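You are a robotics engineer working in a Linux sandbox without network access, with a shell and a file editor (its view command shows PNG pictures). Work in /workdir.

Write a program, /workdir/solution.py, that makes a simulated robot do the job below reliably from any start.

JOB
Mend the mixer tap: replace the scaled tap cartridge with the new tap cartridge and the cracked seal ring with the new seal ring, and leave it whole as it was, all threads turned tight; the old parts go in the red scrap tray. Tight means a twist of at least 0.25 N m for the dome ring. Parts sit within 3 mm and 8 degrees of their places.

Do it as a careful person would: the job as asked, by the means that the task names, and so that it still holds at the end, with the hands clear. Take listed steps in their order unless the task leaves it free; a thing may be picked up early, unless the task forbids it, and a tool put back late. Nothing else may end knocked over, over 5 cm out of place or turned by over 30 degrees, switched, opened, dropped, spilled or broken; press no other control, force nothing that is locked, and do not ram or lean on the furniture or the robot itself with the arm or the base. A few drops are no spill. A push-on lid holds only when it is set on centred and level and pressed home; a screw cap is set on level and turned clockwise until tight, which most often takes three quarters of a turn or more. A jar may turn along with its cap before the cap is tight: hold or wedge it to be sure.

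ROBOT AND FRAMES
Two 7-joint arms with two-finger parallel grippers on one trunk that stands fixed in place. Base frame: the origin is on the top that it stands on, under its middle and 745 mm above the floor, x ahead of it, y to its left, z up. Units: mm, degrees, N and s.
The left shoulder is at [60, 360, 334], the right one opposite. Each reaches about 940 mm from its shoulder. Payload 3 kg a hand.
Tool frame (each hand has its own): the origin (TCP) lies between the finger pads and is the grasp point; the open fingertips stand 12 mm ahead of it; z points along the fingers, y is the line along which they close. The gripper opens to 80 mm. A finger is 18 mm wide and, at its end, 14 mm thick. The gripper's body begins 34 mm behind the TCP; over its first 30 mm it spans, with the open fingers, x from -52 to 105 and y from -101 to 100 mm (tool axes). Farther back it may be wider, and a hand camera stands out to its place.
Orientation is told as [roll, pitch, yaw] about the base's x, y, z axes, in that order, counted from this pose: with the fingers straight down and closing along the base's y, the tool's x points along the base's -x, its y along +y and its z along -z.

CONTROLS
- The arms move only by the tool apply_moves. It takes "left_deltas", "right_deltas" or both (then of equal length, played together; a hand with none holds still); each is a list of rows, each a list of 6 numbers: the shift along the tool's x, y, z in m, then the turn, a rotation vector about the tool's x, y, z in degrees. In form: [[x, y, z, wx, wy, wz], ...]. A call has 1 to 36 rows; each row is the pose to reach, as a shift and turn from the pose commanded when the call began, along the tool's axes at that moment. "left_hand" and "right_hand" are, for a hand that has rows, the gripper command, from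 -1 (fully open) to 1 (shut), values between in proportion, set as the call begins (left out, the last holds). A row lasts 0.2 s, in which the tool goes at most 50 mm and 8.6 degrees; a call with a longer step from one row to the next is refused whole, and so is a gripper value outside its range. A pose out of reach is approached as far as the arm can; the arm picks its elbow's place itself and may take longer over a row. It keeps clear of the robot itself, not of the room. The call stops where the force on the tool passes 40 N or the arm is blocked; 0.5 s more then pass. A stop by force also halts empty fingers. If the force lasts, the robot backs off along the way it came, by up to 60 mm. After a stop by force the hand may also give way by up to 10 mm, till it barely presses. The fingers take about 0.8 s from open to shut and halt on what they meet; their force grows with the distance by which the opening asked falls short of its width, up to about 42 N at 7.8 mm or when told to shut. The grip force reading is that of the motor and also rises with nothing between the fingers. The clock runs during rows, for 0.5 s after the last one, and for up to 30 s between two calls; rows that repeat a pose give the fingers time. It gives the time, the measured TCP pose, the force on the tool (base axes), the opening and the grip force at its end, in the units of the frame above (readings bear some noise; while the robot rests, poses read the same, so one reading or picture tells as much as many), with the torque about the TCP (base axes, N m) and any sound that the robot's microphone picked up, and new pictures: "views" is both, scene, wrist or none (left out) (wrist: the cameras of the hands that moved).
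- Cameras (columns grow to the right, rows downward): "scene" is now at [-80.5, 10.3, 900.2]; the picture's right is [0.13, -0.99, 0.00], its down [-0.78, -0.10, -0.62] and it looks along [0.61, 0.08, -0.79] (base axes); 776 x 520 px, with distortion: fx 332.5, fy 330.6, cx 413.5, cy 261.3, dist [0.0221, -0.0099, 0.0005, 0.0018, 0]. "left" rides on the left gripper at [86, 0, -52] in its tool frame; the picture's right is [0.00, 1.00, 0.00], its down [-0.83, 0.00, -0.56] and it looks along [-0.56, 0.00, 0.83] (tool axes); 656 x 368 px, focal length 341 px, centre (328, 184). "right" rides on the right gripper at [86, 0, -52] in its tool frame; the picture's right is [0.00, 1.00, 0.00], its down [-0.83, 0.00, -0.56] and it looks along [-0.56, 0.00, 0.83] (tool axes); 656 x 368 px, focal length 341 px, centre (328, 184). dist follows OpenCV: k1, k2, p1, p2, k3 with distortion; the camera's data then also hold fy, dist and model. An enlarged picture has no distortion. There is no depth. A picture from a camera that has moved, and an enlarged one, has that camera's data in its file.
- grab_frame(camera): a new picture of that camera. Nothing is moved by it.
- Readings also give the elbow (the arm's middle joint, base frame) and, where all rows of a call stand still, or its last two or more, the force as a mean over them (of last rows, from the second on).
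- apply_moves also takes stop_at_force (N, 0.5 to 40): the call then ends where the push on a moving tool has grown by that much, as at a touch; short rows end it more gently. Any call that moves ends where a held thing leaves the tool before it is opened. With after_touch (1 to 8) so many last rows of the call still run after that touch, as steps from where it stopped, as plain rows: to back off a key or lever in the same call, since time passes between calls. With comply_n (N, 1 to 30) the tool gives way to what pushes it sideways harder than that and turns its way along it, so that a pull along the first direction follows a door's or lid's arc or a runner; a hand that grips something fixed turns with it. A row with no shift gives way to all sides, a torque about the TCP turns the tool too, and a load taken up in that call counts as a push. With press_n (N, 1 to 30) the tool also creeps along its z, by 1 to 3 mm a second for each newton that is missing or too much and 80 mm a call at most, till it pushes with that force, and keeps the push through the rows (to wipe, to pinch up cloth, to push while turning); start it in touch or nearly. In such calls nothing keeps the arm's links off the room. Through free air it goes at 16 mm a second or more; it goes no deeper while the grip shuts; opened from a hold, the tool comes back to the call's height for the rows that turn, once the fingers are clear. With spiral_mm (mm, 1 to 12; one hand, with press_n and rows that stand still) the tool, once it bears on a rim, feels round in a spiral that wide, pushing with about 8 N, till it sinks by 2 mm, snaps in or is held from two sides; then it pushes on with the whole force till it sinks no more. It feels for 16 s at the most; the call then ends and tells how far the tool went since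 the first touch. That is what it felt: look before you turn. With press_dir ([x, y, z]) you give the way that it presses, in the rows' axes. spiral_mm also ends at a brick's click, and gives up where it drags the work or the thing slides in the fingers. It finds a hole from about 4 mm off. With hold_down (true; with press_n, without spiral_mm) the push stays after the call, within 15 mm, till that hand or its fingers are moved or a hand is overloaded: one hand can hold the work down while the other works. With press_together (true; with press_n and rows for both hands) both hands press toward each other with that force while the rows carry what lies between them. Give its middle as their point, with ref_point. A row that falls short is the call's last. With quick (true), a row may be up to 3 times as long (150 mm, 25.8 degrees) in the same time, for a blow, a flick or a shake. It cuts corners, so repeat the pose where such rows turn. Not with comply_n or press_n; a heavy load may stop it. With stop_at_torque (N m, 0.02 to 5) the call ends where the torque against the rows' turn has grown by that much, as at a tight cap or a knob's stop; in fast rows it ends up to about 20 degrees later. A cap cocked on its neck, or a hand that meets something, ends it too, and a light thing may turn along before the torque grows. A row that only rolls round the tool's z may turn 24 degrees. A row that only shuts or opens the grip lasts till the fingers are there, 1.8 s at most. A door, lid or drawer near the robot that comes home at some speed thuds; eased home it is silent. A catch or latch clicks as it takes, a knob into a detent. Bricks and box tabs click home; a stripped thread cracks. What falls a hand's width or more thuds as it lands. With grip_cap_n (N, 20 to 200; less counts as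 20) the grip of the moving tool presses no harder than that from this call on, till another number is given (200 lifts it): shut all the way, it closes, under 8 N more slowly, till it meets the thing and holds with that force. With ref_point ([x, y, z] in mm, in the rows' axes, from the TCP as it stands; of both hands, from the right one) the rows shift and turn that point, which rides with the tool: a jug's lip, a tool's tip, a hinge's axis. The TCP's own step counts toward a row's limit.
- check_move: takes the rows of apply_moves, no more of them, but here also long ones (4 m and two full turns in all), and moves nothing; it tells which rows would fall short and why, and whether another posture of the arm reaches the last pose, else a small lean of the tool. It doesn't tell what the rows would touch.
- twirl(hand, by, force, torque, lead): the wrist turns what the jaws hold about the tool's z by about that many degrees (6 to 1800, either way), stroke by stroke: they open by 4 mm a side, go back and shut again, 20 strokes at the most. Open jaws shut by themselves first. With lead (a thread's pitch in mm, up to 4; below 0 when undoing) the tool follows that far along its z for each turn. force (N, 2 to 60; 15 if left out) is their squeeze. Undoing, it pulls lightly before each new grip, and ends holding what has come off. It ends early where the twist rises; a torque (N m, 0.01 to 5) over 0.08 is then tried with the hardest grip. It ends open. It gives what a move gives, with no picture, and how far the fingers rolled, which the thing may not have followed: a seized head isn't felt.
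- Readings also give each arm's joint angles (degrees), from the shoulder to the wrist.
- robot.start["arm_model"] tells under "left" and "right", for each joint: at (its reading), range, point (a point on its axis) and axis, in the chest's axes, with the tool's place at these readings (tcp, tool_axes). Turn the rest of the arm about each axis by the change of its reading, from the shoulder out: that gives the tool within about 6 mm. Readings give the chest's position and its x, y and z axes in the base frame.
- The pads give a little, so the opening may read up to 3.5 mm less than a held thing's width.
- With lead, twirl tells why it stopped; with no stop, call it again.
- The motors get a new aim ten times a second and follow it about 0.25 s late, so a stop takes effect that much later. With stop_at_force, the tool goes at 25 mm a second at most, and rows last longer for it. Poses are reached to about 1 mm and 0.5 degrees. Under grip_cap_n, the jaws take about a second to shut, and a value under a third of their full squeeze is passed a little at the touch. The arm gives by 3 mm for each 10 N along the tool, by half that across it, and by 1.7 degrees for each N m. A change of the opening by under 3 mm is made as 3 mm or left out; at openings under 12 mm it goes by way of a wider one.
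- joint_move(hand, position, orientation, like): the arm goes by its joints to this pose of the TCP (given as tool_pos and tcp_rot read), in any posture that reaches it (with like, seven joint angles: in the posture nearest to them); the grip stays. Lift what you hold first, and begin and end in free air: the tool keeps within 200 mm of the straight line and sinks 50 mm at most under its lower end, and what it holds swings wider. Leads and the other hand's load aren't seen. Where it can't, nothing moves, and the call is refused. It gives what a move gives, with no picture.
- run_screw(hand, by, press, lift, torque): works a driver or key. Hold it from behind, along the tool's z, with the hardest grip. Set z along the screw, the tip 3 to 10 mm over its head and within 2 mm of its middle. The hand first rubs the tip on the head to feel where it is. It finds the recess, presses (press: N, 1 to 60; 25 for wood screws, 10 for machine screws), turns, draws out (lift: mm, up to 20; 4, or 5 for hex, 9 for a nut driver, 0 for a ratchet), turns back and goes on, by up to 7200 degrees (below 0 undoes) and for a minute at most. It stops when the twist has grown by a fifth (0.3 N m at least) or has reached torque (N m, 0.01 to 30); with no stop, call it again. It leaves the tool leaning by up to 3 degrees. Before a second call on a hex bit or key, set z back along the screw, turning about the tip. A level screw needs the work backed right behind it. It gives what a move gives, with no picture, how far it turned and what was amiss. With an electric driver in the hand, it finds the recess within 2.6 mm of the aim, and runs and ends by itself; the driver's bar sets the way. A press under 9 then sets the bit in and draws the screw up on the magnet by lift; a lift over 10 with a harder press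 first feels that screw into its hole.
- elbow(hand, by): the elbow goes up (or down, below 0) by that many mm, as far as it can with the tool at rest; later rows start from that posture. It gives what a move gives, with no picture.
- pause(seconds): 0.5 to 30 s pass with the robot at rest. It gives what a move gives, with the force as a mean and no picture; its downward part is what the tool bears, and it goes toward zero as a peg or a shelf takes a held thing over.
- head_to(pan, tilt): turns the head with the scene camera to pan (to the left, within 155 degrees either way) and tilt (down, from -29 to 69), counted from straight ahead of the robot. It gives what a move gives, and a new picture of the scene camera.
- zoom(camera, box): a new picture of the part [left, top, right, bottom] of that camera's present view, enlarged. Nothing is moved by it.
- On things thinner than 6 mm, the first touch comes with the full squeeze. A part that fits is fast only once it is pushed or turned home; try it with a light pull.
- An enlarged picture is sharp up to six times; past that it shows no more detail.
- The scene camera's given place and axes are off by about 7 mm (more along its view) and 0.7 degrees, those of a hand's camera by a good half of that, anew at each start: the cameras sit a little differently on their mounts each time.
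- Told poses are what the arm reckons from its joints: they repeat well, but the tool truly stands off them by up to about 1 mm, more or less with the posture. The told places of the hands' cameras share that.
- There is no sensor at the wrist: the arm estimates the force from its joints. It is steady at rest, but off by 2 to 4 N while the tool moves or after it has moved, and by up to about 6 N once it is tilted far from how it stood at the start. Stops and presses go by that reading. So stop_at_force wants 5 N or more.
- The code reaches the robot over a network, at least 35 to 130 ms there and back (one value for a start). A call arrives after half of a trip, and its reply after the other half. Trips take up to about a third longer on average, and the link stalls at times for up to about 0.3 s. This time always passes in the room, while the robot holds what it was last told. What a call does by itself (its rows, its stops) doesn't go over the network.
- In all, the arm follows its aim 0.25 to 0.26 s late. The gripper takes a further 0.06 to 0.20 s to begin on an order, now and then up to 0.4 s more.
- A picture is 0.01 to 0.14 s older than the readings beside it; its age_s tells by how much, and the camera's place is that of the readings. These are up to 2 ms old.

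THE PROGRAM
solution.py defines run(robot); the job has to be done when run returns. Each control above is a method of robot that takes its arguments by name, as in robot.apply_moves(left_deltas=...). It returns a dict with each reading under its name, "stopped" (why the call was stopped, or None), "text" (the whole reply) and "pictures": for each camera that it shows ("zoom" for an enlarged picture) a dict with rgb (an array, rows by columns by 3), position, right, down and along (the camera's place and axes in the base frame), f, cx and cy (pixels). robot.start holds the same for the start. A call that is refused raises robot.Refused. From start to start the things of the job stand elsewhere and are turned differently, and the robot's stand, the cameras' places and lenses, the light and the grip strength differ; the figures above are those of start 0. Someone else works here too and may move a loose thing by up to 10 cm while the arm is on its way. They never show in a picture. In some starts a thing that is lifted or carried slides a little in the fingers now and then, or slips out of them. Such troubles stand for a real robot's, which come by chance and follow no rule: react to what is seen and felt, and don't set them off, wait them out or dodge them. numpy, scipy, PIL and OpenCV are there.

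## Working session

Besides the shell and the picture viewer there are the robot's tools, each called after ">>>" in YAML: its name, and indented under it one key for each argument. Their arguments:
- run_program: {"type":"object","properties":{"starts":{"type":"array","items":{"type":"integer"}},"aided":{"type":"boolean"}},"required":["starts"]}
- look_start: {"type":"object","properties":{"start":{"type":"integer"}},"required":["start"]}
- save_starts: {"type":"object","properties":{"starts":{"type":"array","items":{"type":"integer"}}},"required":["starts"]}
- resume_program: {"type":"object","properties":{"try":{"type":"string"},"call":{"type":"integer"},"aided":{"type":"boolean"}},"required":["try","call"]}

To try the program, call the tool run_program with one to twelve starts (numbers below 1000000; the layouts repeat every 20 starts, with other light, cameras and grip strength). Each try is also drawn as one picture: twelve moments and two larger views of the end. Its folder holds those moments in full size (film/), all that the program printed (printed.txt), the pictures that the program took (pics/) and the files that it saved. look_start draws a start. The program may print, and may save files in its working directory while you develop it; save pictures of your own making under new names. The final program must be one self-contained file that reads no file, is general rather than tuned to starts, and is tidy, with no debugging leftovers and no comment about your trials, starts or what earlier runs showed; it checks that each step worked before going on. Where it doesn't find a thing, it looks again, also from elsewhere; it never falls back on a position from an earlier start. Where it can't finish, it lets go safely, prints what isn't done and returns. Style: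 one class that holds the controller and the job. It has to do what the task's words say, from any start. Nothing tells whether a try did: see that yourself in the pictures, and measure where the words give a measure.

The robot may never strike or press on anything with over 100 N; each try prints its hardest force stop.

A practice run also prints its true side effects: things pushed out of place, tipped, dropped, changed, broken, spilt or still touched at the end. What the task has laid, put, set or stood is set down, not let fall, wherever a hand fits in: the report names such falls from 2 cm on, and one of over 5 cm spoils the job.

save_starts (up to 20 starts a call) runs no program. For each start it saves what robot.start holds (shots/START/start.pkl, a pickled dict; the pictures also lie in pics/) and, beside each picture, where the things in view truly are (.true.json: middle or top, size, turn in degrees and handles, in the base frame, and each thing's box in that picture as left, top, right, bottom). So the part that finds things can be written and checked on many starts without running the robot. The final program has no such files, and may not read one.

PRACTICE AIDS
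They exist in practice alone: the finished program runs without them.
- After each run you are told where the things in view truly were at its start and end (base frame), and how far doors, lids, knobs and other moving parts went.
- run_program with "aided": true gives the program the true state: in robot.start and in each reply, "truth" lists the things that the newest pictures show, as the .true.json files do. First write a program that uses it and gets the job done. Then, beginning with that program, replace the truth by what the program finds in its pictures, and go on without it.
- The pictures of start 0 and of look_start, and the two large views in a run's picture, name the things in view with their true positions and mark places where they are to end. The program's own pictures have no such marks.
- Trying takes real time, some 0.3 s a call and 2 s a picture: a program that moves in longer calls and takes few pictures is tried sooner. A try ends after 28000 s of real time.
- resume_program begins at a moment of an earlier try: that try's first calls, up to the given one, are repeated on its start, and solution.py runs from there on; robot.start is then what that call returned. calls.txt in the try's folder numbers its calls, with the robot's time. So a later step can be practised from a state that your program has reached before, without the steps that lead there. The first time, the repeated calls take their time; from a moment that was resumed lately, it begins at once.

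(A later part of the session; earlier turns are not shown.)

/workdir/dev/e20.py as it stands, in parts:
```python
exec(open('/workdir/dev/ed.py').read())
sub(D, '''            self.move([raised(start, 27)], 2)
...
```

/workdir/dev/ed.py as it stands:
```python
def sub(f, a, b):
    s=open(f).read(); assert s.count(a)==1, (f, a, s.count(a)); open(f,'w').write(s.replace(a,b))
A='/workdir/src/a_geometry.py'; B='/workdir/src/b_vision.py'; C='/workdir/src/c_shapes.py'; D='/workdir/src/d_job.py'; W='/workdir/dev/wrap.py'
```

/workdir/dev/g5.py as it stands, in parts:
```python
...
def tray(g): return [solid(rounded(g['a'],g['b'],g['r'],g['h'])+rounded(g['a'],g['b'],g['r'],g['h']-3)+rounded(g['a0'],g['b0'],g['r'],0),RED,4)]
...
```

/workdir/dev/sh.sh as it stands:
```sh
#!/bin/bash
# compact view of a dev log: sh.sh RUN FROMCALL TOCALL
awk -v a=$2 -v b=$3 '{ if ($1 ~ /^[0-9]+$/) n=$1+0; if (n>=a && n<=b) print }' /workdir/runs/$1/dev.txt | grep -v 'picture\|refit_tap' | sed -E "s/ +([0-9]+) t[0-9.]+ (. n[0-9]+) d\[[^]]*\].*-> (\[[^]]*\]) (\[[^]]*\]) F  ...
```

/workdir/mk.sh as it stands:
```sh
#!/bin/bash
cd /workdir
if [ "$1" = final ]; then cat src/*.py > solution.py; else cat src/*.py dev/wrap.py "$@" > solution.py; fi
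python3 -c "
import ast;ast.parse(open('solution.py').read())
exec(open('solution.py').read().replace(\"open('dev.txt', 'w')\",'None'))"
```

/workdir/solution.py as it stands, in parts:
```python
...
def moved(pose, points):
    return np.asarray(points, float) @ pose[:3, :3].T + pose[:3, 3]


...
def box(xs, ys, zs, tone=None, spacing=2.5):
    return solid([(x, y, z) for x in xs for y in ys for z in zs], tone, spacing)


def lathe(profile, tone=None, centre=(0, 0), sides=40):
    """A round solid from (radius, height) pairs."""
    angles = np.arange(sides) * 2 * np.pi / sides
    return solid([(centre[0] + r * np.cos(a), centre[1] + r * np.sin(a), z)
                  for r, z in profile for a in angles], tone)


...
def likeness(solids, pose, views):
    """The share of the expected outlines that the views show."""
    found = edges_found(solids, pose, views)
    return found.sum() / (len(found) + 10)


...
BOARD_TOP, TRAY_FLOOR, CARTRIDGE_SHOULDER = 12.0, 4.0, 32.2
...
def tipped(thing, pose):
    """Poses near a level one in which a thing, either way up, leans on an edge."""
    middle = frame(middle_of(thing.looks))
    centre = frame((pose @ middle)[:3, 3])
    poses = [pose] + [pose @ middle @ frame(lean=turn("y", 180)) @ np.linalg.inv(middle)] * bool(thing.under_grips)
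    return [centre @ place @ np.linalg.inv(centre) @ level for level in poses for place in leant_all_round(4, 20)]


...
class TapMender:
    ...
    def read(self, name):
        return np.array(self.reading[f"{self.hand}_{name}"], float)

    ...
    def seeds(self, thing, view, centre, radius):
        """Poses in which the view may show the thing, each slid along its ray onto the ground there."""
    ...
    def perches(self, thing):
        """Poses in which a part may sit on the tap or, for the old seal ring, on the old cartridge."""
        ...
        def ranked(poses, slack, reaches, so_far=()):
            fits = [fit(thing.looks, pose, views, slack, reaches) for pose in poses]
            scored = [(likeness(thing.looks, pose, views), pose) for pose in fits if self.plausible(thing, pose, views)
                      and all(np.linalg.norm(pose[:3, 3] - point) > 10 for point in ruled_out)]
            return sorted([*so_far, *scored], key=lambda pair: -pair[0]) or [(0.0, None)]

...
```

```bash
cd /workdir; grep -v '^    ' runs/059_start0/dev.txt | cut -c1-200 | sed -n 1,50p; dev/sh.sh 059_start0 28 42
```

```text
  calibrate [1.4s] p [500.2, 19.6, 0.0] yaw 45.1 tilt 0.0 | err [-0.9, -1.2, -0.0] true yaw 45.0 tilt 0 like 0.67 mount [0.3, 0.8, -3.4]
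# scrap old seal ring (call 18 t354.2)
  spot [0.1s] scrap tray: p [672.5, 88.8, 11.8] yaw 45.1 tilt 0.0 | err [-1.5, -1.2, -0.7] true yaw 45.0 tilt 0 like [0.83, 0.87]
  spot [0.1s] old seal ring: p [645.3, 59.6, 48.5] yaw 46.6 tilt 0.0 | err [-0.7, -1.4, 0.5] true yaw 47.0 tilt 0 like [0.67, 0.65] tint -0.08
# pick_up old seal ring (call 26 t365.3)
  choose [0.1s] [645.3, 59.6, 56.5, 196.6, 0.0, 0.0]
  confirm [0.0s] old seal ring p [645.4, 59.9, 48.5] yaw 46.6 tilt 0.0 | err [-0.6, -1.1, 0.5] true yaw 47.0 tilt 0 like 0.38
# strip (call 32 t374.5)
# put_down scrap tray (call 33 t378.5)
  choose [0.2s] [699.6, 115.9, 29.3, 225.1, 0.0, 0.0]
  confirm [0.0s] scrap tray p [672.6, 88.9, 11.8] yaw 45.1 tilt 0.0 | err [-1.4, -1.1, -0.7] true yaw 45.0 tilt 0 like 0.60
  calibrate [1.5s] p [500.2, 19.6, 0.0] yaw 45.1 tilt 0.0 | err [-0.9, -1.2, -0.0] true yaw 45.0 tilt 0 like 0.41 mount [-1.2, -2.8, -4.7]
  spot [0.1s] old seal ring: p [701.9, 117.3, 16.2] yaw 75.2 tilt 0.0 | err [-0.1, 0.3, 0.2] true yaw 76.0 tilt 0 like [0.72, 0.71] tint -0.09
# refit new cartridge (call 60 t425.2)
# fit_cartridge (call 60 t425.2)
  refit_tap [0.1s] p [500.2, 19.5, 0.0] yaw 45.0 tilt 0.0 | err [-0.9, -1.3, -0.0] true yaw 45.0 tilt 0 like 0.55
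  spot [1.3s] new cartridge: p [478.6, 139.5, 12.0] yaw -71.0 tilt 0.0 | err [-0.8, -1.0, 0.0] true yaw -71.0 tilt 0 like [0.72, 0.7, 0.86] tint 0.07
# pick_up new cartridge (call 72 t446.3)
  choose [0.0s] [478.6, 139.5, 75.5, 19.0, 0.0, 0.0]
  confirm [0.1s] new cartridge p [478.7, 139.3, 12.0] yaw -71.0 tilt 0.0 | err [-0.7, -1.2, 0.0] true yaw -71.0 tilt 0 like 0.76
# insert (call 80 t461.5)
  check_grip [0.3s] new cartridge: True diff [-0.5, 0.1, -0.1] rot [0.3, 0.4, -0.1] like 0.79 p [499.7, 19.9, 106.2] yaw 45.2 tilt 0.3 | err [-0.3, -1.0, 0.2] true yaw 45.0 tilt 0
  refit_tap [0.1s] p [500.2, 19.5, 0.0] yaw 45.3 tilt 0.0 | err [-0.8, -1.3, -0.0] true yaw 45.0 tilt 0 like 0.58
  spot [0.1s] new cartridge: p [500.0, 19.9, 63.7] yaw 44.8 tilt 0.0 | err [-1.0, -1.2, -0.3] true yaw 45.0 tilt 0 like [0.75, 0.8] tint -0.03
# refit new seal ring (call 90 t475.7)
# fit_seal (call 90 t475.7)
  refit_tap [0.1s] p [500.2, 19.6, 0.0] yaw 45.2 tilt 0.0 | err [-0.8, -1.2, -0.0] true yaw 45.0 tilt 0 like 0.60
  spot [0.1s] new cartridge: p [499.9, 20.0, 63.5] yaw 44.6 tilt 0.0 | err [-1.0, -1.0, -0.5] true yaw 45.0 tilt 0 like [0.78, 0.76] tint -0.03
  spot [0.1s] new seal ring: p [610.3, 200.5, 20.1] yaw -0.0 tilt 0.0 | err [-0.7, -0.5, 0.1] true yaw 45.0 tilt 0 like [0.71, 0.68] tint 0.12
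# pick_up new seal ring (call 98 t485.1)
  choose [0.0s] [600.4, 190.5, 34.6, 135.0, 0.0, 0.0]
  confirm [0.0s] new seal ring p [610.6, 200.5, 20.1] yaw -0.0 tilt 0.0 | err [-0.4, -0.5, 0.1] true yaw 45.0 tilt 0 like 0.77
# put_down (call 105 t495.9)
  choose [0.0s] [516.1, 153.9, 26.5, 120.0, 0.0, 0.0]
  spot [0.1s] new seal ring: p [528.0, 160.7, 12.1] yaw -15.1 tilt 0.0 | err [-1.0, -1.3, 0.1] true yaw 29.0 tilt 0 like [0.81, 0.8] tint 0.11
# pick_up new seal ring (call 114 t511.6)
  choose [0.1s] [528.0, 160.7, 23.8, 134.9, 0.0, 0.0]
  confirm [0.0s] new seal ring p [527.9, 160.3, 12.1] yaw -15.1 tilt 0.0 | err [-1.1, -1.7, 0.1] true yaw 29.0 tilt 0 like 0.79
  check_grip [0.1s] new seal ring: True diff [0.4, 0.2, 2.3] rot [0.2, -0.4, 0.1] like 0.22 p [499.9, 19.3, 141.6] yaw -14.7 tilt 0.5 | err [-0.1, -1.7, 0.6] true yaw 18.0 tilt 0
  !! fit_seal: the new seal ring slipped out of the fingers
  !! refit: the new seal ring slipped out of the fingers
# free_hand (call 125 t528.9)
# recover new seal ring (call 127 t531.4)
  refit_tap [0.1s] p [500.3, 19.5, 0.0] yaw 45.2 tilt 0.0 | err [-0.8, -1.3, -0.0] true yaw 45.0 tilt 0 like 0.55
  spot [1.9s] new seal ring: p [500.5, 18.7, 109.2] yaw 37.4 tilt 34.8 | err [-1.0, -0.9, 0.7] true yaw 48.0 tilt 35 like [0.78, 0.75] tint 0.11
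# refit new seal ring (call 132 t536.8)
  refit_tap [0.1s] p [500.2, 19.5, 0.0] yaw 45.2 tilt 0.0 | err [-0.9, -1.3, -0.0] true yaw 45.0 tilt 0 like 0.56
  spot [0.0s] new seal ring: p [500.5, 18.7, 109.3] yaw 37.5 tilt 34.7 | err [-1.0, -0.9, 0.8] true yaw 48.0 tilt 35 like [0.75, 0.74] tint 0.11
# fit_seal (call 136 t542.7)
  refit_tap [0.1s] p [500.3, 19.4, 0.0] yaw 45.2 tilt 0.0 | err [-0.8, -1.4, -0.0] true yaw 45.0 tilt 0 like 0.55
28 r n10 [644.8, 60.2, 84.8] [-0.2, 0.1, -163.4] F[0.6, 0.8, 0.5] w 50.0 J [4, 59, 44, 81, -44, 58, -139]   
  confirm [0.0s] old seal ring p [645.4, 59.9, 48.5] yaw 46.6 tilt 0.0 | err [-0.6, -1.1, 0.5] true yaw 47.0 tilt 0 like 0.38
30 r n6 [644.8, 59.5, 56.2] [-0.2, 0.0, -163.4] F[0.2, 0.4, 0.7] w 50.0 J [5, 61, 42, 80, -45, 56, -139]   
31 r n1 [644.8, 59.5, 56.3] [-0.2, 0.0, -163.4] F[0.2, 0.4, 0.7] w 35.9 J [5, 61, 42, 80, -45, 56, -139]   
32 r n8 [645.0, 60.1, 70.1] [-0.2, 0.0, -163.4] F[1.1, 0.9, -1.2] w 35.9 J [4, 60, 42, 81, -44, 56, -139]   
# strip (call 32 t374.5)
33 r n17 [644.9, 59.5, 101.7] [-0.2, 0.0, -163.4] F[1.3, 0.7, 0.4] w 17.4 J [3, 57, 44, 82, -43, 59, -140]   
# put_down scrap tray (call 33 t378.5)
  choose [0.2s] [699.6, 115.9, 29.3, 225.1, 0.0, 0.0]
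34 r n8 [700.4, 116.8, 104.9] [0.3, -0.2, -134.8] F[0.9, 1.2, 1.2] w 17.4 J [20, 75, 44, 42, -44, 74, -177]   
  confirm [0.0s] scrap tray p [672.6, 88.9, 11.8] yaw 45.1 tilt 0.0 | err [-1.4, -1.1, -0.7] true yaw 45.0 tilt 0 like 0.60
36 r n15 [699.3, 115.5, 33.3] [0.2, -0.2, -134.8] F[0.5, -0.1, 0.2] w 17.4 J [22, 83, 41, 36, -44, 71, -178]   
37 r n5 [699.7, 116.1, 27.9] [-0.2, 0.1, -134.8] F[-0.6, 1.2, 1.8] w 17.4 J [23, 83, 41, 35, -44, 70, -179]   
38 r n1 [699.7, 116.0, 27.9] [-0.2, 0.1, -134.8] F[-0.4, 1.6, 2.1] w 50.3 J [23, 83, 41, 35, -44, 70, -179]   
39 r n25 [599.2, -335.1, 314.6] [0.0, -0.1, 65.3] F[0.4, 1.3, 0.2] w 50.3 J [-36, 0, 39, 122, 0, 59, -63]   
40 r n9 [559.0, -519.4, 401.3] [0.1, 0.2, -0.3] F[0.6, 3.1, 0.8] w 50.3 J [-46, -7, 27, 116, 4, 71, -20]   
41 l n13 [499.1, 19.6, 299.1] [0.0, 0.0, 52.4] F[1.6, 0.7, 0.0] w 79.9 J [11, 4, 27, 120, -2, 57, 92]   
```

```bash
cd /workdir; cat src/b_vision.py; ./mk.sh final; awk 'length>120 {print FILENAME": "FNR": "length": "$0}' src/*.py
```

```text
# ---------------------------------------------------------------- seeing

def project(view, points):
    local = (points - view.pose[:3, 3]) @ view.pose[:3, :3]
    return view.centre + view.f * local[..., :2] / np.maximum(local[..., 2:], 1.0)


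def make_view(picture, mount=None):
    """A picture with its camera's pose, put right by the camera's measured mounting error."""
    told = np.eye(4)
    told[:3] = np.column_stack([picture[key] for key in ("right", "down", "along", "position")])
    rgb = picture["rgb"].astype(np.float32)
    return SimpleNamespace(rgb=cv2.GaussianBlur(rgb / rgb.mean(), (0, 0), 0.8), told=told,
                           pose=told if mount is None else told @ mount, f=picture["f"],
                           centre=np.array([picture["cx"], picture["cy"]]) - 0.5, leeway=1.0, screens=[], maps={})


def hidden(points, eye, solids, pose):
    """Tells which of the points these solids hide from the eye."""
    back = np.linalg.inv(pose)
    points, eye = moved(back, points), moved(back, eye)
    result = np.zeros(len(points), bool)
    for shape in solids:
        near = points @ shape.planes[:, :3].T + shape.planes[:, 3] + 0.3
        far = shape.planes[:, :3] @ eye + shape.planes[:, 3] + 0.3
        share = near / np.where(near == far, 1e-9, near - far)
        enters = np.where(near > 0, np.where(far > 0, 2.0, share), 0.0).max(axis=1)
        leaves = np.where((near <= 0) & (far > 0), share, 1.0).min(axis=1)
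        result |= enters < leaves
    return result


def outline(solids, pose, view, clip=True):
    """The edges that the view should show: points in the thing's frame, outward normals, tones."""
    eye = moved(np.linalg.inv(pose), view.pose[:3, 3])
    found = []
    for shape in solids:
        if shape.tone is None:
            continue
        rays = eye - shape.points
        first, second = (shape.first * rays).sum(1) > 0, (shape.second * rays).sum(1) > 0
        sharp = (shape.first * shape.second).sum(1) < 0.6
        keep = (first == second) & sharp if shape.hollow else first != second
        if not any(shape.tone):
            keep |= first & second & sharp
        outward = np.cross(shape.tangents, rays)
        outward *= np.where((outward * (shape.points - shape.corners.mean(0))).sum(1) < 0, -1, 1)[:, None]
        found.append(np.stack([shape.points, shape.tangents, outward / np.linalg.norm(outward, axis=1)[:, None],
                               np.broadcast_to(shape.tone, rays.shape)], 1)[keep])
    points, tangents, outward, tones = np.concatenate(found).transpose(1, 0, 2)
    world = moved(pose, points)
    pixels = project(view, world)
    along = project(view, moved(pose, points + 0.1 * tangents)) - pixels
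    normals = along[:, ::-1] * [1, -1] / (np.linalg.norm(along, axis=1)[:, None] + 1e-9)
    normals *= np.sign(((project(view, moved(pose, points + 0.1 * outward)) - pixels) * normals).sum(1))[:, None]
    keep = ((pixels > 2) & (pixels < np.array(view.rgb.shape[1::-1]) - 3)).all(1) | (not clip)
    for screen, place in [([] if solids[-1].hollow else solids, pose)] + view.screens:
        keep[keep] = ~hidden(world[keep], view.pose[:3, 3], screen, place)
    return points[keep], normals[keep], tones[keep]


def edge_offsets(view, pixels, normals, tones, reach):
    """How far along each normal the picture's edge lies, and how clear that edge is (0 to 1)."""
    steps = np.arange(-reach - 1, reach + 1.01, 0.5)
    spots = pixels[:, None] + steps[:, None] * normals[:, None]
    colours = np.stack([map_coordinates(view.rgb[..., c], [spots[..., 1], spots[..., 0]], order=1, mode="nearest")
                        for c in range(3)], -1)
    fall = colours[:, :-2] - colours[:, 2:]
    strength = np.where(tones.any(1)[:, None], (fall * tones[:, None]).sum(-1), 0.4 * np.linalg.norm(fall, axis=-1))
    before, here, after = strength[:, :-2], strength[:, 1:-1], strength[:, 2:]
    clear = np.where((here >= before) & (here > after) & (here > 0), here ** 2 / (here ** 2 + 0.025 ** 2), 0)
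    best = (clear * np.sqrt(np.abs(here)) * np.exp(-(steps[2:-2] / reach) ** 2)).argmax(1)
    pick = np.arange(len(pixels)), best
    bend = np.minimum(before[pick] - 2 * here[pick] + after[pick], -1e-9)
    return steps[2:-2][best] + np.clip(0.25 * (before[pick] - after[pick]) / bend, -0.25, 0.25), clear[pick]


def fit(solids, pose, views, slack, reaches=(8, 5, 3, 2, 2), mount_slack=None):
    """Draws a thing's pose onto its edges in the views.

    slack tells how far each of the six pose values is likely to be off. With mount_slack,
    the mounting error that the views' camera has in all of them is fitted too.
    """
    slack = np.r_[slack, np.zeros(6) if mount_slack is None else mount_slack]
    free, values, start = np.flatnonzero(slack), np.zeros(12), [view.pose for view in views]

    def seen(values, outlines):
        placed = nudged(pose, values[:6])
        for view, camera in zip(views, start):
            view.pose = camera @ nudged(np.eye(4), values[6:])
        return [project(view, moved(placed, lines[0])) for view, lines in zip(views, outlines)]

    for reach in reaches:
        outlines = [outline(solids, nudged(pose, values[:6]), view) for view in views]
        normals = np.concatenate([lines[1] for lines in outlines])
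        if len(normals) < 12:
            return pose
        pixels = seen(values, outlines)
        offsets, clear = np.concatenate([edge_offsets(view, spots, *lines[1:], reach) for view, spots, lines
                                         in zip(views, pixels, outlines) if len(spots)], axis=1)
        pull = np.column_stack([((np.concatenate(seen(values + 0.01 * np.eye(12)[k], outlines))
                                  - np.concatenate(pixels)) * normals).sum(1) / 0.01 for k in free])
        step, stiffness = np.zeros(len(free)), 4.0 / slack[free] ** 2
        for spread in np.geomspace(reach, 0.2 * reach, 6):
            weights = clear / (1 + ((offsets - pull @ step) / spread) ** 2) ** 2
            step = np.linalg.solve(pull.T * weights @ pull + np.diag(stiffness),
                                   pull.T * weights @ offsets - stiffness * values[free])
        values[free] += step
        seen(values, outlines)
    return nudged(pose, values[:6])


def edges_found(solids, pose, views):
    """For each point of the expected outlines: how clearly (0 to 1) an edge lies right there."""
    found = [np.zeros(0)]
    for view in views:
        points, normals, tones = outline(solids, pose, view)
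        if len(points):
            offsets, clear = edge_offsets(view, project(view, moved(pose, points)), normals, tones, 2 * view.leeway)
            found.append(clear * (np.abs(offsets) < view.leeway))
    return np.concatenate(found)


def likeness(solids, pose, views):
    """The share of the expected outlines that the views show."""
    found = edges_found(solids, pose, views)
    return found.sum() / (len(found) + 10)


def tint(solids, pose, views, tone):
    """How much the colour just inside the outline of a thing's main solid leans toward a tone."""
    colours = []
    for view in views:
        points, normals, _ = outline(solids[:1], pose, view)
        columns, rows = (project(view, moved(pose, points)) - 1.5 * normals).round().astype(int).T
        colours += list(view.rgb[rows, columns] + 0.01)
    return np.median(np.dot(colours, tone) / np.sum(colours, axis=1)) if colours else 0.0


def edge_map(view, tone):
    """For 16 directions and each pixel: how clear an edge of this tone lies close by."""
    if tone not in view.maps:
        slopes = [cv2.Sobel(view.rgb, -1, dx, 1 - dx) / -8 for dx in (1, 0)]
        layers = []
        for angle in np.arange(16) * np.pi / 8:
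            fall, skew = (slopes[0] * np.float32(np.cos(a)) + slopes[1] * np.float32(np.sin(a))
                          for a in (angle, angle + np.pi / 2))
            fall, skew = (x @ np.float32(tone) if any(tone) else 0.4 * np.linalg.norm(x, axis=-1) for x in (fall, skew))
            strength = np.maximum(fall - np.abs(skew), 0) ** 2
            layers.append(np.pad(cv2.dilate(strength / (strength + 0.025 ** 2), np.ones((5, 5))), 1))
        view.maps[tone] = np.array(layers, np.float16)
    return view.maps[tone]


def on_level(view, pixels, z):
    """Where the rays through these pixels meet the level z."""
    rays = np.dstack([(pixels - view.centre) / view.f, np.ones(pixels.shape[:2])]) @ view.pose[:3, :3].T
    return view.pose[:3, 3] + rays * (z - view.pose[2, 3]) / np.minimum(rays[..., 2:], -1e-3)


def search(solids, rests, view, allowed, count=6):
    """Slides a thing over the picture in each of its resting poses; gives the likeliest poses.

    allowed tells, for an array of places of the thing's middle, which of them to try.
    """
    height, width = view.rgb.shape[:2]
    grid = np.dstack(np.meshgrid(np.arange(2, width, 4.0), np.arange(2, height, 4.0)))
    tiles = [np.s_[row:row + 32, column:column + 32]
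             for row in range(0, len(grid), 32) for column in range(0, len(grid[0]), 32)]
    bare = SimpleNamespace(**{**vars(view), "screens": []})
    found = []
    for rest in rests:
        middle = moved(rest, middle_of(solids))
        places = on_level(view, grid, middle[2])
        tried = allowed(places)
        for tile in tiles:
            shifts = places[tile][tried[tile]] - middle
            if not len(shifts):
                continue
            points, normals, tones = outline(solids, frame(shifts.mean(0)) @ rest, bare, clip=False)
            some = np.linspace(0, len(points) - 1, 70).astype(int)
            pixels = project(view, moved(rest, points[some])[:, None] + shifts).round().astype(int) + 1
            columns, rows = pixels[..., 0].clip(0, width + 1), pixels[..., 1].clip(0, height + 1)
            layers = np.round(np.arctan2(normals[some, 1], normals[some, 0]) * 8 / np.pi).astype(int) % 16
            scores = np.mean([edge_map(view, tuple(tone))[layer, row, column] for tone, layer, row, column
                              in zip(tones[some], layers, rows, columns)], axis=0, dtype=np.float32)
            found += [(scores[k], frame(shifts[k]) @ rest) for k in np.argsort(-scores)[:count]]
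    best = []
    for _, pose in sorted(found, key=lambda pair: -pair[0]):
        if len(best) < count and all(np.abs(pose - other)[:3].max(0) @ [40, 0, 40, 1] > 14 for other in best):
            best.append(pose)
    return best
src/c_shapes.py: 23: 125: BOARD_BULK = [box((-260, 260), (-140, 110), (0, BOARD_TOP), None, 10), lathe([(16.3, 12), (16.3, 20)], centre=(205, 50))] + [
src/d_job.py: 306: 121:                 found = ranked(self.seeds(thing, view, centre, radius) if view else self.perches(thing), *loosely, found)
src/d_job.py: 308: 123:             found = ranked([pose for score, level in found[:3] if score for pose in tipped(thing, level)], *loosely, found)
src/d_job.py: 533: 121:         scores = [likeness(thing.looks, pose, [view]) - 0.02 * np.linalg.norm((pose - seeds[0])[:3, 3]) for pose in fits]
src/d_job.py: 755: 123:             ends = [(25.0 * (39 - abs(x)), moved(self.tray.pose, (x, 0, TRAY_FLOOR))) for x in (-39, 39, -33, 33, -25, 25)]
```

```bash
cd /workdir; cp -r src dev/src_bak3; cat > dev/e21.py <<'EOF'
exec(open('/workdir/dev/ed.py').read())
sub(C, '''BOARD_BULK = [box((-260, 260), (-140, 110), (0, BOARD_TOP), None, 10), lathe([(16.3, 12), (16.3, 20)], centre=(205, 50))] + [
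''', '''BOARD_BULK = [box((-260, 260), (-140, 110), (0, BOARD_TOP), None, 10),
              lathe([(16.3, 12), (16.3, 20)], centre=(205, 50))] + [
''')
sub(D, '''                found = ranked(self.seeds(thing, view, centre, radius) if view else self.perches(thing), *loosely, found)
''', '''                guesses = self.seeds(thing, view, centre, radius) if view else self.perches(thing)
                found = ranked(guesses, *loosely, found)
''')
sub(D, '''            found = ranked([pose for score, level in found[:3] if score for pose in tipped(thing, level)], *loosely, found)
''', '''            guesses = [pose for score, level in found[:3] if score for pose in tipped(thing, level)]
            found = ranked(guesses, *loosely, found)
''')
sub(D, '''        scores = [likeness(thing.looks, pose, [view]) - 0.02 * np.linalg.norm((pose - seeds[0])[:3, 3]) for pose in fits]
''', '''        scores = [likeness(thing.looks, pose, [view]) - 0.02 * np.linalg.norm((pose - seeds[0])[:3, 3])
                  for pose in fits]
''')
sub(D, '''            ends = [(25.0 * (39 - abs(x)), moved(self.tray.pose, (x, 0, TRAY_FLOOR))) for x in (-39, 39, -33, 33, -25, 25)]
''', '''            ends = [(25.0 * (39 - abs(x)), moved(self.tray.pose, (x, 0, TRAY_FLOOR)))
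                    for x in (-39, 39, -33, 33, -25, 25)]
''')
EOF
python3 dev/e21.py; awk 'length>120 {print FILENAME": "FNR": "length}' src/*.py; ./mk.sh; tail -5 solution.py
```

```text
for _n in ('survey', 'take_off', 'scrap', 'fit_cartridge', 'fit_seal', 'fit_dome', 'fit_lever', 'free_hand', 'put_down', 'pick_up', 'tighten', 'insert', 'refit', 'recover', 'make_room', 'turn_over', 'take_over', 'strip'): _wrap(_n)
def run(robot):
    try: TapMender(_Spy(robot)).run()
    except Exception: _log(traceback.format_exc()); print(traceback.format_exc()[-600:])
    pickle.dump(_EV, open('events.pkl', 'wb'))
```

>>> run_program:
  starts: [48,49,50,51,52,53,54,55,56,57,58,59]

```text
start 48: the program ran to its end; ended at 532 s after 323 calls; force stops 1, the hardest at 40 N; side effects: none; picture: runs/060_start48/film.png
truly, at the start (base frame, mm): tap cartridge middle [454.0, 134.0, 46.0], turned -77.0 degrees; seal ring middle [541.0, 202.0, 23.0], turned 45.0 degrees; dome ring middle [431.0, 21.0, 98.0], turned 45.0 degrees; tap lever middle [454.0, -2.0, 131.0], turned 45.0 degrees; red scrap tray top [580.0, 51.0, 16.0], turned 142.0 degrees; tap body middle [450.0, 2.0, 54.0], turned 45.0 degrees; mixer tap board middle [442.0, 11.0, 11.0], turned 45.0 degrees; scrap tray middle [580.0, 51.0, 25.0], turned 142.0 degrees; mixer tap leaflet middle [216.0, 206.0, 133.0], turned 31.0 degrees
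truly, at the end (base frame, mm): tap cartridge middle [432.0, 21.0, 98.0], turned 44.0 degrees; seal ring middle [431.0, 22.0, 99.0], turned 60.0 degrees; dome ring middle [431.0, 22.0, 98.0], turned 157.0 degrees; tap lever middle [454.0, -2.0, 131.0], turned 44.0 degrees; scaled tap cartridge middle [551.0, 75.0, 50.0], turned 36.0 degrees; cracked seal ring middle [610.0, 27.0, 19.0], turned 21.0 degrees; red scrap tray top [581.0, 52.0, 16.0], turned 142.0 degrees; blue pyjama top middle [350.0, 582.0, 39.0], its own corners (two of the hem, then the upper outer ends) [[538.0, 566.0, 2.0], [334.0, 769.0, 2.0], [316.0, 647.0, 47.0], [410.0, 546.0, 47.0]], the middle of its top edge [420.0, 654.0, 47.0], 43% lying open
The tap is mended.

start 49: the program ran to its end; ended at 765 s after 449 calls; force stops 0; side effects: none; picture: runs/060_start49/film.png
truly, at the start (base frame, mm): tap cartridge middle [428.0, 219.0, 46.0], turned 116.0 degrees; seal ring middle [506.0, 237.0, 23.0], turned 45.0 degrees; dome ring middle [396.0, 57.0, 98.0], turned 45.0 degrees; tap lever middle [419.0, 34.0, 131.0], turned 45.0 degrees; red scrap tray top [568.0, 125.0, 16.0], turned 45.0 degrees
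truly, at the end (base frame, mm): tap cartridge middle [397.0, 55.0, 98.0], turned 46.0 degrees; seal ring middle [396.0, 56.0, 99.0], turned 16.0 degrees; dome ring middle [396.0, 57.0, 98.0], turned -118.0 degrees; tap lever middle [225.0, 83.0, 16.0], turned 145.0 degrees; scaled tap cartridge middle [541.0, 96.0, 50.0], turned 45.0 degrees; cracked seal ring middle [595.0, 153.0, 19.0], turned 151.0 degrees; red scrap tray top [568.0, 125.0, 16.0], turned 45.0 degrees; blue pyjama top middle [315.0, 618.0, 39.0], its own corners (two of the hem, then the upper outer ends) [[503.0, 601.0, 2.0], [298.0, 804.0, 2.0], [281.0, 682.0, 47.0], [375.0, 582.0, 47.0]], the middle of its top edge [385.0, 689.0, 47.0], 43% lying open
Trouble in taking the lever off: the lever slipped out of the fingers
Trouble in fitting the new cartridge: the new cartridge slipped out of the fingers
Trouble in fitting the lever: there is no room for the hand at the lever
Trouble in fitting the lever: there is no room for the hand at the lever
Trouble in fitting the lever: there is no room for the hand at the lever
Trouble in fitting the lever: there is no room for the hand at the lever
Trouble in fitting the lever: there is no room for the hand at the lever
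Trouble in fitting the lever: there is no room for the hand at the lever
Not done: fitting the lever, checking the scrap tray

start 50: the program ran to its end; ended at 520 s after 318 calls; force stops 0; side effects: none; picture: runs/060_start50/film.png
truly, at the start (base frame, mm): tap cartridge middle [529.0, 267.0, 46.0], turned -34.0 degrees; seal ring middle [541.0, 202.0, 23.0], turned 45.0 degrees; dome ring middle [431.0, 21.0, 98.0], turned 45.0 degrees; tap lever middle [454.0, -2.0, 131.0], turned 45.0 degrees; red scrap tray top [585.0, 115.0, 16.0], turned -125.0 degrees; scrap tray middle [585.0, 115.0, 25.0], turned -125.0 degrees; tap body middle [450.0, 2.0, 54.0], turned 45.0 degrees; blue pyjama top middle [350.0, 582.0, 39.0], its own corners (two of the hem, then the upper outer ends) [[538.0, 566.0, 2.0], [334.0, 769.0, 2.0], [316.0, 647.0, 47.0], [410.0, 546.0, 47.0]], the middle of its top edge [420.0, 654.0, 47.0], 43% lying open; mixer tap board middle [442.0, 11.0, 11.0], turned 45.0 degrees; mixer tap leaflet middle [222.0, 208.0, 133.0], turned 38.0 degrees
truly, at the end (base frame, mm): tap cartridge middle [433.0, 21.0, 98.0], turned 44.0 degrees; seal ring middle [432.0, 22.0, 99.0], turned 60.0 degrees; dome ring middle [431.0, 21.0, 98.0], turned 179.0 degrees; tap lever middle [454.0, -2.0, 131.0], turned 44.0 degrees; scaled tap cartridge middle [565.0, 82.0, 50.0], turned 40.0 degrees; cracked seal ring middle [608.0, 146.0, 19.0], turned 145.0 degrees; red scrap tray top [586.0, 115.0, 16.0], turned -125.0 degrees; blue pyjama top middle [350.0, 582.0, 39.0], its own corners (two of the hem, then the upper outer ends) [[538.0, 566.0, 2.0], [334.0, 769.0, 2.0], [316.0, 647.0, 47.0], [410.0, 546.0, 47.0]], the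 middle of its top edge [420.0, 654.0, 47.0], 43% lying open
The tap is mended.

start 51: the program ran to its end; ended at 759 s after 451 calls; force stops 0; side effects: none; picture: runs/060_start51/film.png
truly, at the start (base frame, mm): tap cartridge middle [638.0, 252.0, 16.0], turned 136.0 degrees; seal ring middle [541.0, 202.0, 23.0], turned 45.0 degrees; dome ring middle [431.0, 21.0, 98.0], turned 45.0 degrees; tap lever middle [454.0, -2.0, 131.0], turned 45.0 degrees; red scrap tray top [603.0, 90.0, 16.0], turned 45.0 degrees; tap body middle [450.0, 2.0, 54.0], turned 45.0 degrees; mixer tap board middle [442.0, 11.0, 11.0], turned 45.0 degrees; scrap tray middle [603.0, 90.0, 25.0], turned 45.0 degrees; mixer tap leaflet middle [227.0, 181.0, 133.0], turned 45.0 degrees
truly, at the end (base frame, mm): tap cartridge middle [431.0, 20.0, 98.0], turned 46.0 degrees; seal ring middle [430.0, 21.0, 99.0], turned 52.0 degrees; dome ring middle [431.0, 21.0, 98.0], turned -97.0 degrees; tap lever middle [454.0, -2.0, 131.0], turned 45.0 degrees; scaled tap cartridge middle [576.0, 60.0, 50.0], turned 45.0 degrees; cracked seal ring middle [629.0, 117.0, 19.0], turned 149.0 degrees; red scrap tray top [603.0, 90.0, 16.0], turned 45.0 degrees; blue pyjama top middle [350.0, 582.0, 39.0], its own corners (two of the hem, then the upper outer ends) [[538.0, 566.0, 2.0], [334.0, 769.0, 2.0], [316.0, 647.0, 47.0], [410.0, 546.0, 47.0]], the middle of its top edge [420.0, 654.0, 47.0], 43% lying open
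Trouble in taking the dome ring off: the dome ring slipped out of the fingers
Trouble in fitting the new cartridge: the new cartridge slipped out of the fingers
Trouble in fitting the new seal ring: the new seal ring slipped out of the fingers
The tap is mended.

start 52: the program ran to its end; ended at 695 s after 400 calls; force stops 0; side effects: none; picture: runs/060_start52/film.png
truly, at the start (base frame, mm): tap cartridge middle [692.0, 278.0, 17.0], turned -45.0 degrees; seal ring middle [612.0, 202.0, 23.0], turned 45.0 degrees; dome ring middle [502.0, 21.0, 98.0], turned 45.0 degrees; tap lever middle [525.0, -2.0, 131.0], turned 45.0 degrees; red scrap tray top [674.0, 90.0, 16.0], turned 45.0 degrees; scrap tray middle [674.0, 90.0, 25.0], turned 45.0 degrees; tap body middle [521.0, 2.0, 54.0], turned 45.0 degrees; mixer tap leaflet middle [263.0, 130.0, 133.0], turned 51.0 degrees; mixer tap board middle [513.0, 11.0, 11.0], turned 45.0 degrees; blue pyjama top middle [421.0, 582.0, 39.0], its own corners (two of the hem, then the upper outer ends) [[609.0, 566.0, 2.0], [404.0, 769.0, 2.0], [387.0, 647.0, 47.0], [481.0, 546.0, 47.0]], the middle of its top edge [491.0, 654.0, 47.0], 43% lying open
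truly, at the end (base frame, mm): tap cartridge middle [502.0, 20.0, 98.0], turned 45.0 degrees; seal ring middle [501.0, 21.0, 99.0], turned -89.0 degrees; dome ring middle [501.0, 21.0, 98.0], turned 165.0 degrees; tap lever middle [524.0, -2.0, 131.0], turned 45.0 degrees; scaled tap cartridge middle [650.0, 61.0, 50.0], turned 44.0 degrees; cracked seal ring middle [705.0, 117.0, 19.0], turned 134.0 degrees; red scrap tray top [678.0, 90.0, 16.0], turned 43.0 degrees; blue pyjama top middle [421.0, 582.0, 39.0], its own corners (two of the hem, then the upper outer ends) [[609.0, 566.0, 2.0], [404.0, 769.0, 2.0], [387.0, 647.0, 47.0], [481.0, 546.0, 47.0]], the middle of its top edge [491.0, 654.0, 47.0], 43% lying open
Trouble in fitting the new seal ring: the new seal ring slipped out of the fingers
The tap is mended.

start 53: the program ran to its end; ended at 601 s after 372 calls; force stops 0; side effects: none; picture: runs/060_start53/film.png
truly, at the start (base frame, mm): tap cartridge middle [422.0, 104.0, 46.0], turned -122.0 degrees; seal ring middle [506.0, 166.0, 23.0], turned 45.0 degrees; dome ring middle [396.0, -14.0, 98.0], turned 45.0 degrees; tap lever middle [419.0, -37.0, 131.0], turned 45.0 degrees; red scrap tray top [557.0, 55.0, 16.0], turned -154.0 degrees; scrap tray middle [557.0, 55.0, 25.0], turned -154.0 degrees; tap body middle [415.0, -33.0, 54.0], turned 45.0 degrees
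truly, at the end (base frame, mm): tap cartridge middle [398.0, -16.0, 98.0], turned 45.0 degrees; seal ring middle [396.0, -15.0, 99.0], turned 44.0 degrees; dome ring middle [396.0, -14.0, 98.0], turned 151.0 degrees; tap lever middle [419.0, -38.0, 131.0], turned 44.0 degrees; scaled tap cartridge middle [524.0, 38.0, 50.0], turned 42.0 degrees; cracked seal ring middle [593.0, 72.0, 19.0], turned 104.0 degrees; red scrap tray top [557.0, 55.0, 16.0], turned -154.0 degrees; blue pyjama top middle [315.0, 547.0, 39.0], its own corners (two of the hem, then the upper outer ends) [[503.0, 531.0, 2.0], [298.0, 734.0, 2.0], [281.0, 611.0, 47.0], [375.0, 511.0, 47.0]], the middle of its top edge [385.0, 619.0, 47.0], 43% lying open
Trouble in scrapping the old cartridge: the old cartridge slipped out of the fingers
The tap is mended.

start 54: the program ran to its end; ended at 562 s after 336 calls; force stops 0; side effects: none; picture: runs/060_start54/film.png
truly, at the start (base frame, mm): tap cartridge middle [472.0, 255.0, 46.0], turned 122.0 degrees; seal ring middle [541.0, 272.0, 23.0], turned 45.0 degrees; dome ring middle [431.0, 92.0, 98.0], turned 45.0 degrees; tap lever middle [454.0, 69.0, 131.0], turned 45.0 degrees; red scrap tray top [603.0, 161.0, 16.0], turned 45.0 degrees; blue pyjama top middle [350.0, 653.0, 39.0], its own corners (two of the hem, then the upper outer ends) [[538.0, 637.0, 2.0], [334.0, 840.0, 2.0], [316.0, 718.0, 47.0], [410.0, 617.0, 47.0]], the middle of its top edge [420.0, 725.0, 47.0], 43% lying open; mixer tap leaflet middle [259.0, 243.0, 133.0], turned 44.0 degrees; tap body middle [450.0, 73.0, 54.0], turned 45.0 degrees; scrap tray middle [603.0, 161.0, 25.0], turned 45.0 degrees; mixer tap board middle [442.0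, 81.0, 11.0], turned 45.0 degrees
truly, at the end (base frame, mm): tap cartridge middle [432.0, 91.0, 98.0], turned 44.0 degrees; seal ring middle [431.0, 92.0, 99.0], turned -30.0 degrees; dome ring middle [431.0, 92.0, 98.0], turned 148.0 degrees; tap lever middle [453.0, 69.0, 131.0], turned 44.0 degrees; scaled tap cartridge middle [576.0, 132.0, 50.0], turned 45.0 degrees; cracked seal ring middle [629.0, 187.0, 19.0], turned 165.0 degrees; red scrap tray top [603.0, 161.0, 16.0], turned 45.0 degrees; blue pyjama top middle [350.0, 653.0, 39.0], its own corners (two of the hem, then the upper outer ends) [[538.0, 637.0, 2.0], [334.0, 840.0, 2.0], [316.0, 718.0, 47.0], [410.0, 617.0, 47.0]], the middle of its top edge [420.0, 725.0, 47.0], 43% lying open
The tap is mended.

start 55: the program ran to its end; ended at 613 s after 372 calls; force stops 0; side effects: none; picture: runs/060_start55/film.png
truly, at the start (base frame, mm): tap cartridge middle [594.0, 139.0, 46.0], turned -47.0 degrees; seal ring middle [612.0, 202.0, 23.0], turned 45.0 degrees; dome ring middle [502.0, 21.0, 98.0], turned 45.0 degrees; tap lever middle [525.0, -2.0, 131.0], turned 45.0 degrees; red scrap tray top [674.0, 90.0, 16.0], turned 45.0 degrees; tap body middle [521.0, 2.0, 54.0], turned 45.0 degrees; mixer tap board middle [513.0, 11.0, 11.0], turned 45.0 degrees; scrap tray middle [674.0, 90.0, 25.0], turned 45.0 degrees; mixer tap leaflet middle [276.0, 165.0, 133.0], turned 37.0 degrees
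truly, at the end (base frame, mm): tap cartridge middle [503.0, 21.0, 98.0], turned 45.0 degrees; seal ring middle [502.0, 22.0, 99.0], turned 31.0 degrees; dome ring middle [502.0, 22.0, 98.0], turned 166.0 degrees; tap lever middle [525.0, -1.0, 131.0], turned 46.0 degrees; scaled tap cartridge middle [648.0, 62.0, 50.0], turned 45.0 degrees; cracked seal ring middle [701.0, 118.0, 19.0], turned 151.0 degrees; red scrap tray top [674.0, 90.0, 16.0], turned 45.0 degrees; blue pyjama top middle [421.0, 582.0, 39.0], its own corners (two of the hem, then the upper outer ends) [[609.0, 566.0, 2.0], [404.0, 769.0, 2.0], [387.0, 647.0, 47.0], [481.0, 546.0, 47.0]], the middle of its top edge [491.0, 654.0, 47.0], 43% lying open
Trouble in fitting the lever: the lever has moved
The tap is mended.

start 56: the program ran to its end; ended at 528 s after 263 calls; force stops 0; side effects: none; picture: runs/060_start56/film.png
truly, at the start (base frame, mm): tap cartridge middle [434.0, 101.0, 46.0], turned -142.0 degrees; seal ring middle [612.0, 202.0, 23.0], turned 45.0 degrees; dome ring middle [502.0, 21.0, 98.0], turned 45.0 degrees; tap lever middle [525.0, -2.0, 131.0], turned 45.0 degrees; red scrap tray top [674.0, 90.0, 16.0], turned 45.0 degrees; tap body middle [521.0, 2.0, 54.0], turned 45.0 degrees; mixer tap board middle [513.0, 11.0, 11.0], turned 45.0 degrees; mixer tap leaflet middle [287.0, 156.0, 133.0], turned 43.0 degrees; blue pyjama top middle [421.0, 582.0, 39.0], its own corners (two of the hem, then the upper outer ends) [[609.0, 566.0, 2.0], [404.0, 769.0, 2.0], [387.0, 647.0, 47.0], [481.0, 546.0, 47.0]], the middle of its top edge [491.0, 654.0, 47.0], 43% lying open; scrap tray middle [674.0, 90.0, 25.0], turned 45.0 degrees
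truly, at the end (base frame, mm): tap cartridge middle [419.0, 127.0, 34.0], turned -144.0 degrees; seal ring middle [611.0, 202.0, 23.0], turned 45.0 degrees; dome ring middle [339.0, -28.0, 24.0], turned 106.0 degrees; tap lever middle [411.0, -122.0, 28.0], turned 15.0 degrees; scaled tap cartridge middle [648.0, 61.0, 50.0], turned 45.0 degrees; cracked seal ring middle [702.0, 118.0, 19.0], turned 153.0 degrees; red scrap tray top [674.0, 90.0, 16.0], turned 45.0 degrees; blue pyjama top middle [421.0, 582.0, 39.0], its own corners (two of the hem, then the upper outer ends) [[609.0, 566.0, 2.0], [404.0, 769.0, 2.0], [387.0, 647.0, 47.0], [481.0, 546.0, 47.0]], the middle of its top edge [491.0, 654.0, 47.0], 43% lying open
Trouble in fitting the new cartridge: the new cartridge slipped out of the fingers
Trouble in fitting the new cartridge: there is no room for the hand at the new cartridge
Trouble in fitting the new cartridge: there is no room for the hand at the new cartridge
Trouble in fitting the new cartridge: there is no room for the hand at the new cartridge
Trouble in fitting the new cartridge: there is no room for the hand at the new cartridge
Trouble in fitting the new cartridge: there is no room for the hand at the new cartridge
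Not done: fitting the new cartridge, fitting the new seal ring, fitting the dome ring, fitting the lever, checking the scrap tray

start 57: the program ran to its end; ended at 516 s after 328 calls; force stops 0; side effects: none; picture: runs/060_start57/film.png
truly, at the start (base frame, mm): tap cartridge middle [429.0, 159.0, 46.0], turned -75.0 degrees; seal ring middle [541.0, 202.0, 23.0], turned 45.0 degrees; dome ring middle [431.0, 21.0, 98.0], turned 45.0 degrees; tap lever middle [454.0, -2.0, 131.0], turned 45.0 degrees; red scrap tray top [561.0, 68.0, 16.0], turned -48.0 degrees; mixer tap leaflet middle [258.0, 199.0, 133.0], turned 41.0 degrees; scrap tray middle [561.0, 68.0, 25.0], turned -48.0 degrees; tap body middle [450.0, 2.0, 54.0], turned 45.0 degrees; blue pyjama top middle [350.0, 582.0, 39.0], its own corners (two of the hem, then the upper outer ends) [[538.0, 566.0, 2.0], [334.0, 769.0, 2.0], [316.0, 647.0, 47.0], [410.0, 546.0, 47.0]], the middle of its top edge [420.0, 654.0, 47.0], 43% lying open; mixer tap board middle [442.0, 11.0, 11.0], turned 45.0 degrees
truly, at the end (base frame, mm): tap cartridge middle [433.0, 19.0, 98.0], turned 45.0 degrees; seal ring middle [432.0, 20.0, 99.0], turned 45.0 degrees; dome ring middle [431.0, 21.0, 98.0], turned 151.0 degrees; tap lever middle [454.0, -2.0, 131.0], turned 45.0 degrees; scaled tap cartridge middle [537.0, 96.0, 50.0], turned 42.0 degrees; cracked seal ring middle [588.0, 39.0, 19.0], turned 12.0 degrees; red scrap tray top [562.0, 68.0, 16.0], turned -48.0 degrees; blue pyjama top middle [350.0, 582.0, 39.0], its own corners (two of the hem, then the upper outer ends) [[538.0, 566.0, 2.0], [334.0, 769.0, 2.0], [316.0, 647.0, 47.0], [410.0, 546.0, 47.0]], the middle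 of its top edge [420.0, 654.0, 47.0], 43% lying open
The tap is mended.

start 58: the program ran to its end; ended at 529 s after 319 calls; force stops 1, the hardest at 40 N; side effects: none; picture: runs/060_start58/film.png
truly, at the start (base frame, mm): tap cartridge middle [431.0, 140.0, 46.0], turned 79.0 degrees; seal ring middle [541.0, 202.0, 23.0], turned 45.0 degrees; dome ring middle [431.0, 21.0, 98.0], turned 45.0 degrees; tap lever middle [454.0, -2.0, 131.0], turned 45.0 degrees; red scrap tray top [580.0, 65.0, 16.0], turned 151.0 degrees; mixer tap leaflet middle [231.0, 189.0, 133.0], turned 48.0 degrees; scrap tray middle [580.0, 65.0, 25.0], turned 151.0 degrees; tap body middle [450.0, 2.0, 54.0], turned 45.0 degrees; mixer tap board middle [442.0, 11.0, 11.0], turned 45.0 degrees
truly, at the end (base frame, mm): tap cartridge middle [432.0, 19.0, 98.0], turned 45.0 degrees; seal ring middle [431.0, 21.0, 99.0], turned 45.0 degrees; dome ring middle [431.0, 21.0, 98.0], turned 152.0 degrees; tap lever middle [454.0, -3.0, 131.0], turned 45.0 degrees; scaled tap cartridge middle [546.0, 82.0, 50.0], turned 46.0 degrees; cracked seal ring middle [613.0, 45.0, 19.0], turned 46.0 degrees; red scrap tray top [580.0, 65.0, 16.0], turned 151.0 degrees; blue pyjama top middle [350.0, 582.0, 39.0], its own corners (two of the hem, then the upper outer ends) [[538.0, 566.0, 2.0], [334.0, 769.0, 2.0], [316.0, 647.0, 47.0], [410.0, 546.0, 47.0]], the middle of its top edge [420.0, 654.0, 47.0], 43% lying open
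The tap is mended.

start 59: the program ran to its end; ended at 523 s after 325 calls; force stops 0; side effects: none; picture: runs/060_start59/film.png
truly, at the start (base frame, mm): tap cartridge middle [502.0, 156.0, 46.0], turned 30.0 degrees; seal ring middle [541.0, 202.0, 23.0], turned 45.0 degrees; dome ring middle [431.0, 21.0, 98.0], turned 45.0 degrees; tap lever middle [454.0, -2.0, 131.0], turned 45.0 degrees; red scrap tray top [603.0, 90.0, 16.0], turned 45.0 degrees; scrap tray middle [603.0, 90.0, 25.0], turned 45.0 degrees; mixer tap leaflet middle [252.0, 175.0, 133.0], turned 42.0 degrees; tap body middle [450.0, 2.0, 54.0], turned 45.0 degrees; blue pyjama top middle [350.0, 582.0, 39.0], its own corners (two of the hem, then the upper outer ends) [[538.0, 566.0, 2.0], [334.0, 769.0, 2.0], [316.0, 647.0, 47.0], [410.0, 546.0, 47.0]], the middle of its top edge [420.0, 654.0, 47.0], 43% lying open; mixer tap board middle [442.0, 11.0, 11.0], turned 45.0 degrees
truly, at the end (base frame, mm): tap cartridge middle [433.0, 20.0, 98.0], turned 45.0 degrees; seal ring middle [432.0, 21.0, 99.0], turned 15.0 degrees; dome ring middle [432.0, 21.0, 98.0], turned 153.0 degrees; tap lever middle [454.0, -2.0, 131.0], turned 43.0 degrees; scaled tap cartridge middle [577.0, 61.0, 50.0], turned 45.0 degrees; cracked seal ring middle [631.0, 118.0, 19.0], turned 135.0 degrees; red scrap tray top [603.0, 90.0, 16.0], turned 45.0 degrees; blue pyjama top middle [350.0, 582.0, 39.0], its own corners (two of the hem, then the upper outer ends) [[538.0, 566.0, 2.0], [334.0, 769.0, 2.0], [316.0, 647.0, 47.0], [410.0, 546.0, 47.0]], the middle of its top edge [420.0, 654.0, 47.0], 43% lying open
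The tap is mended.
```

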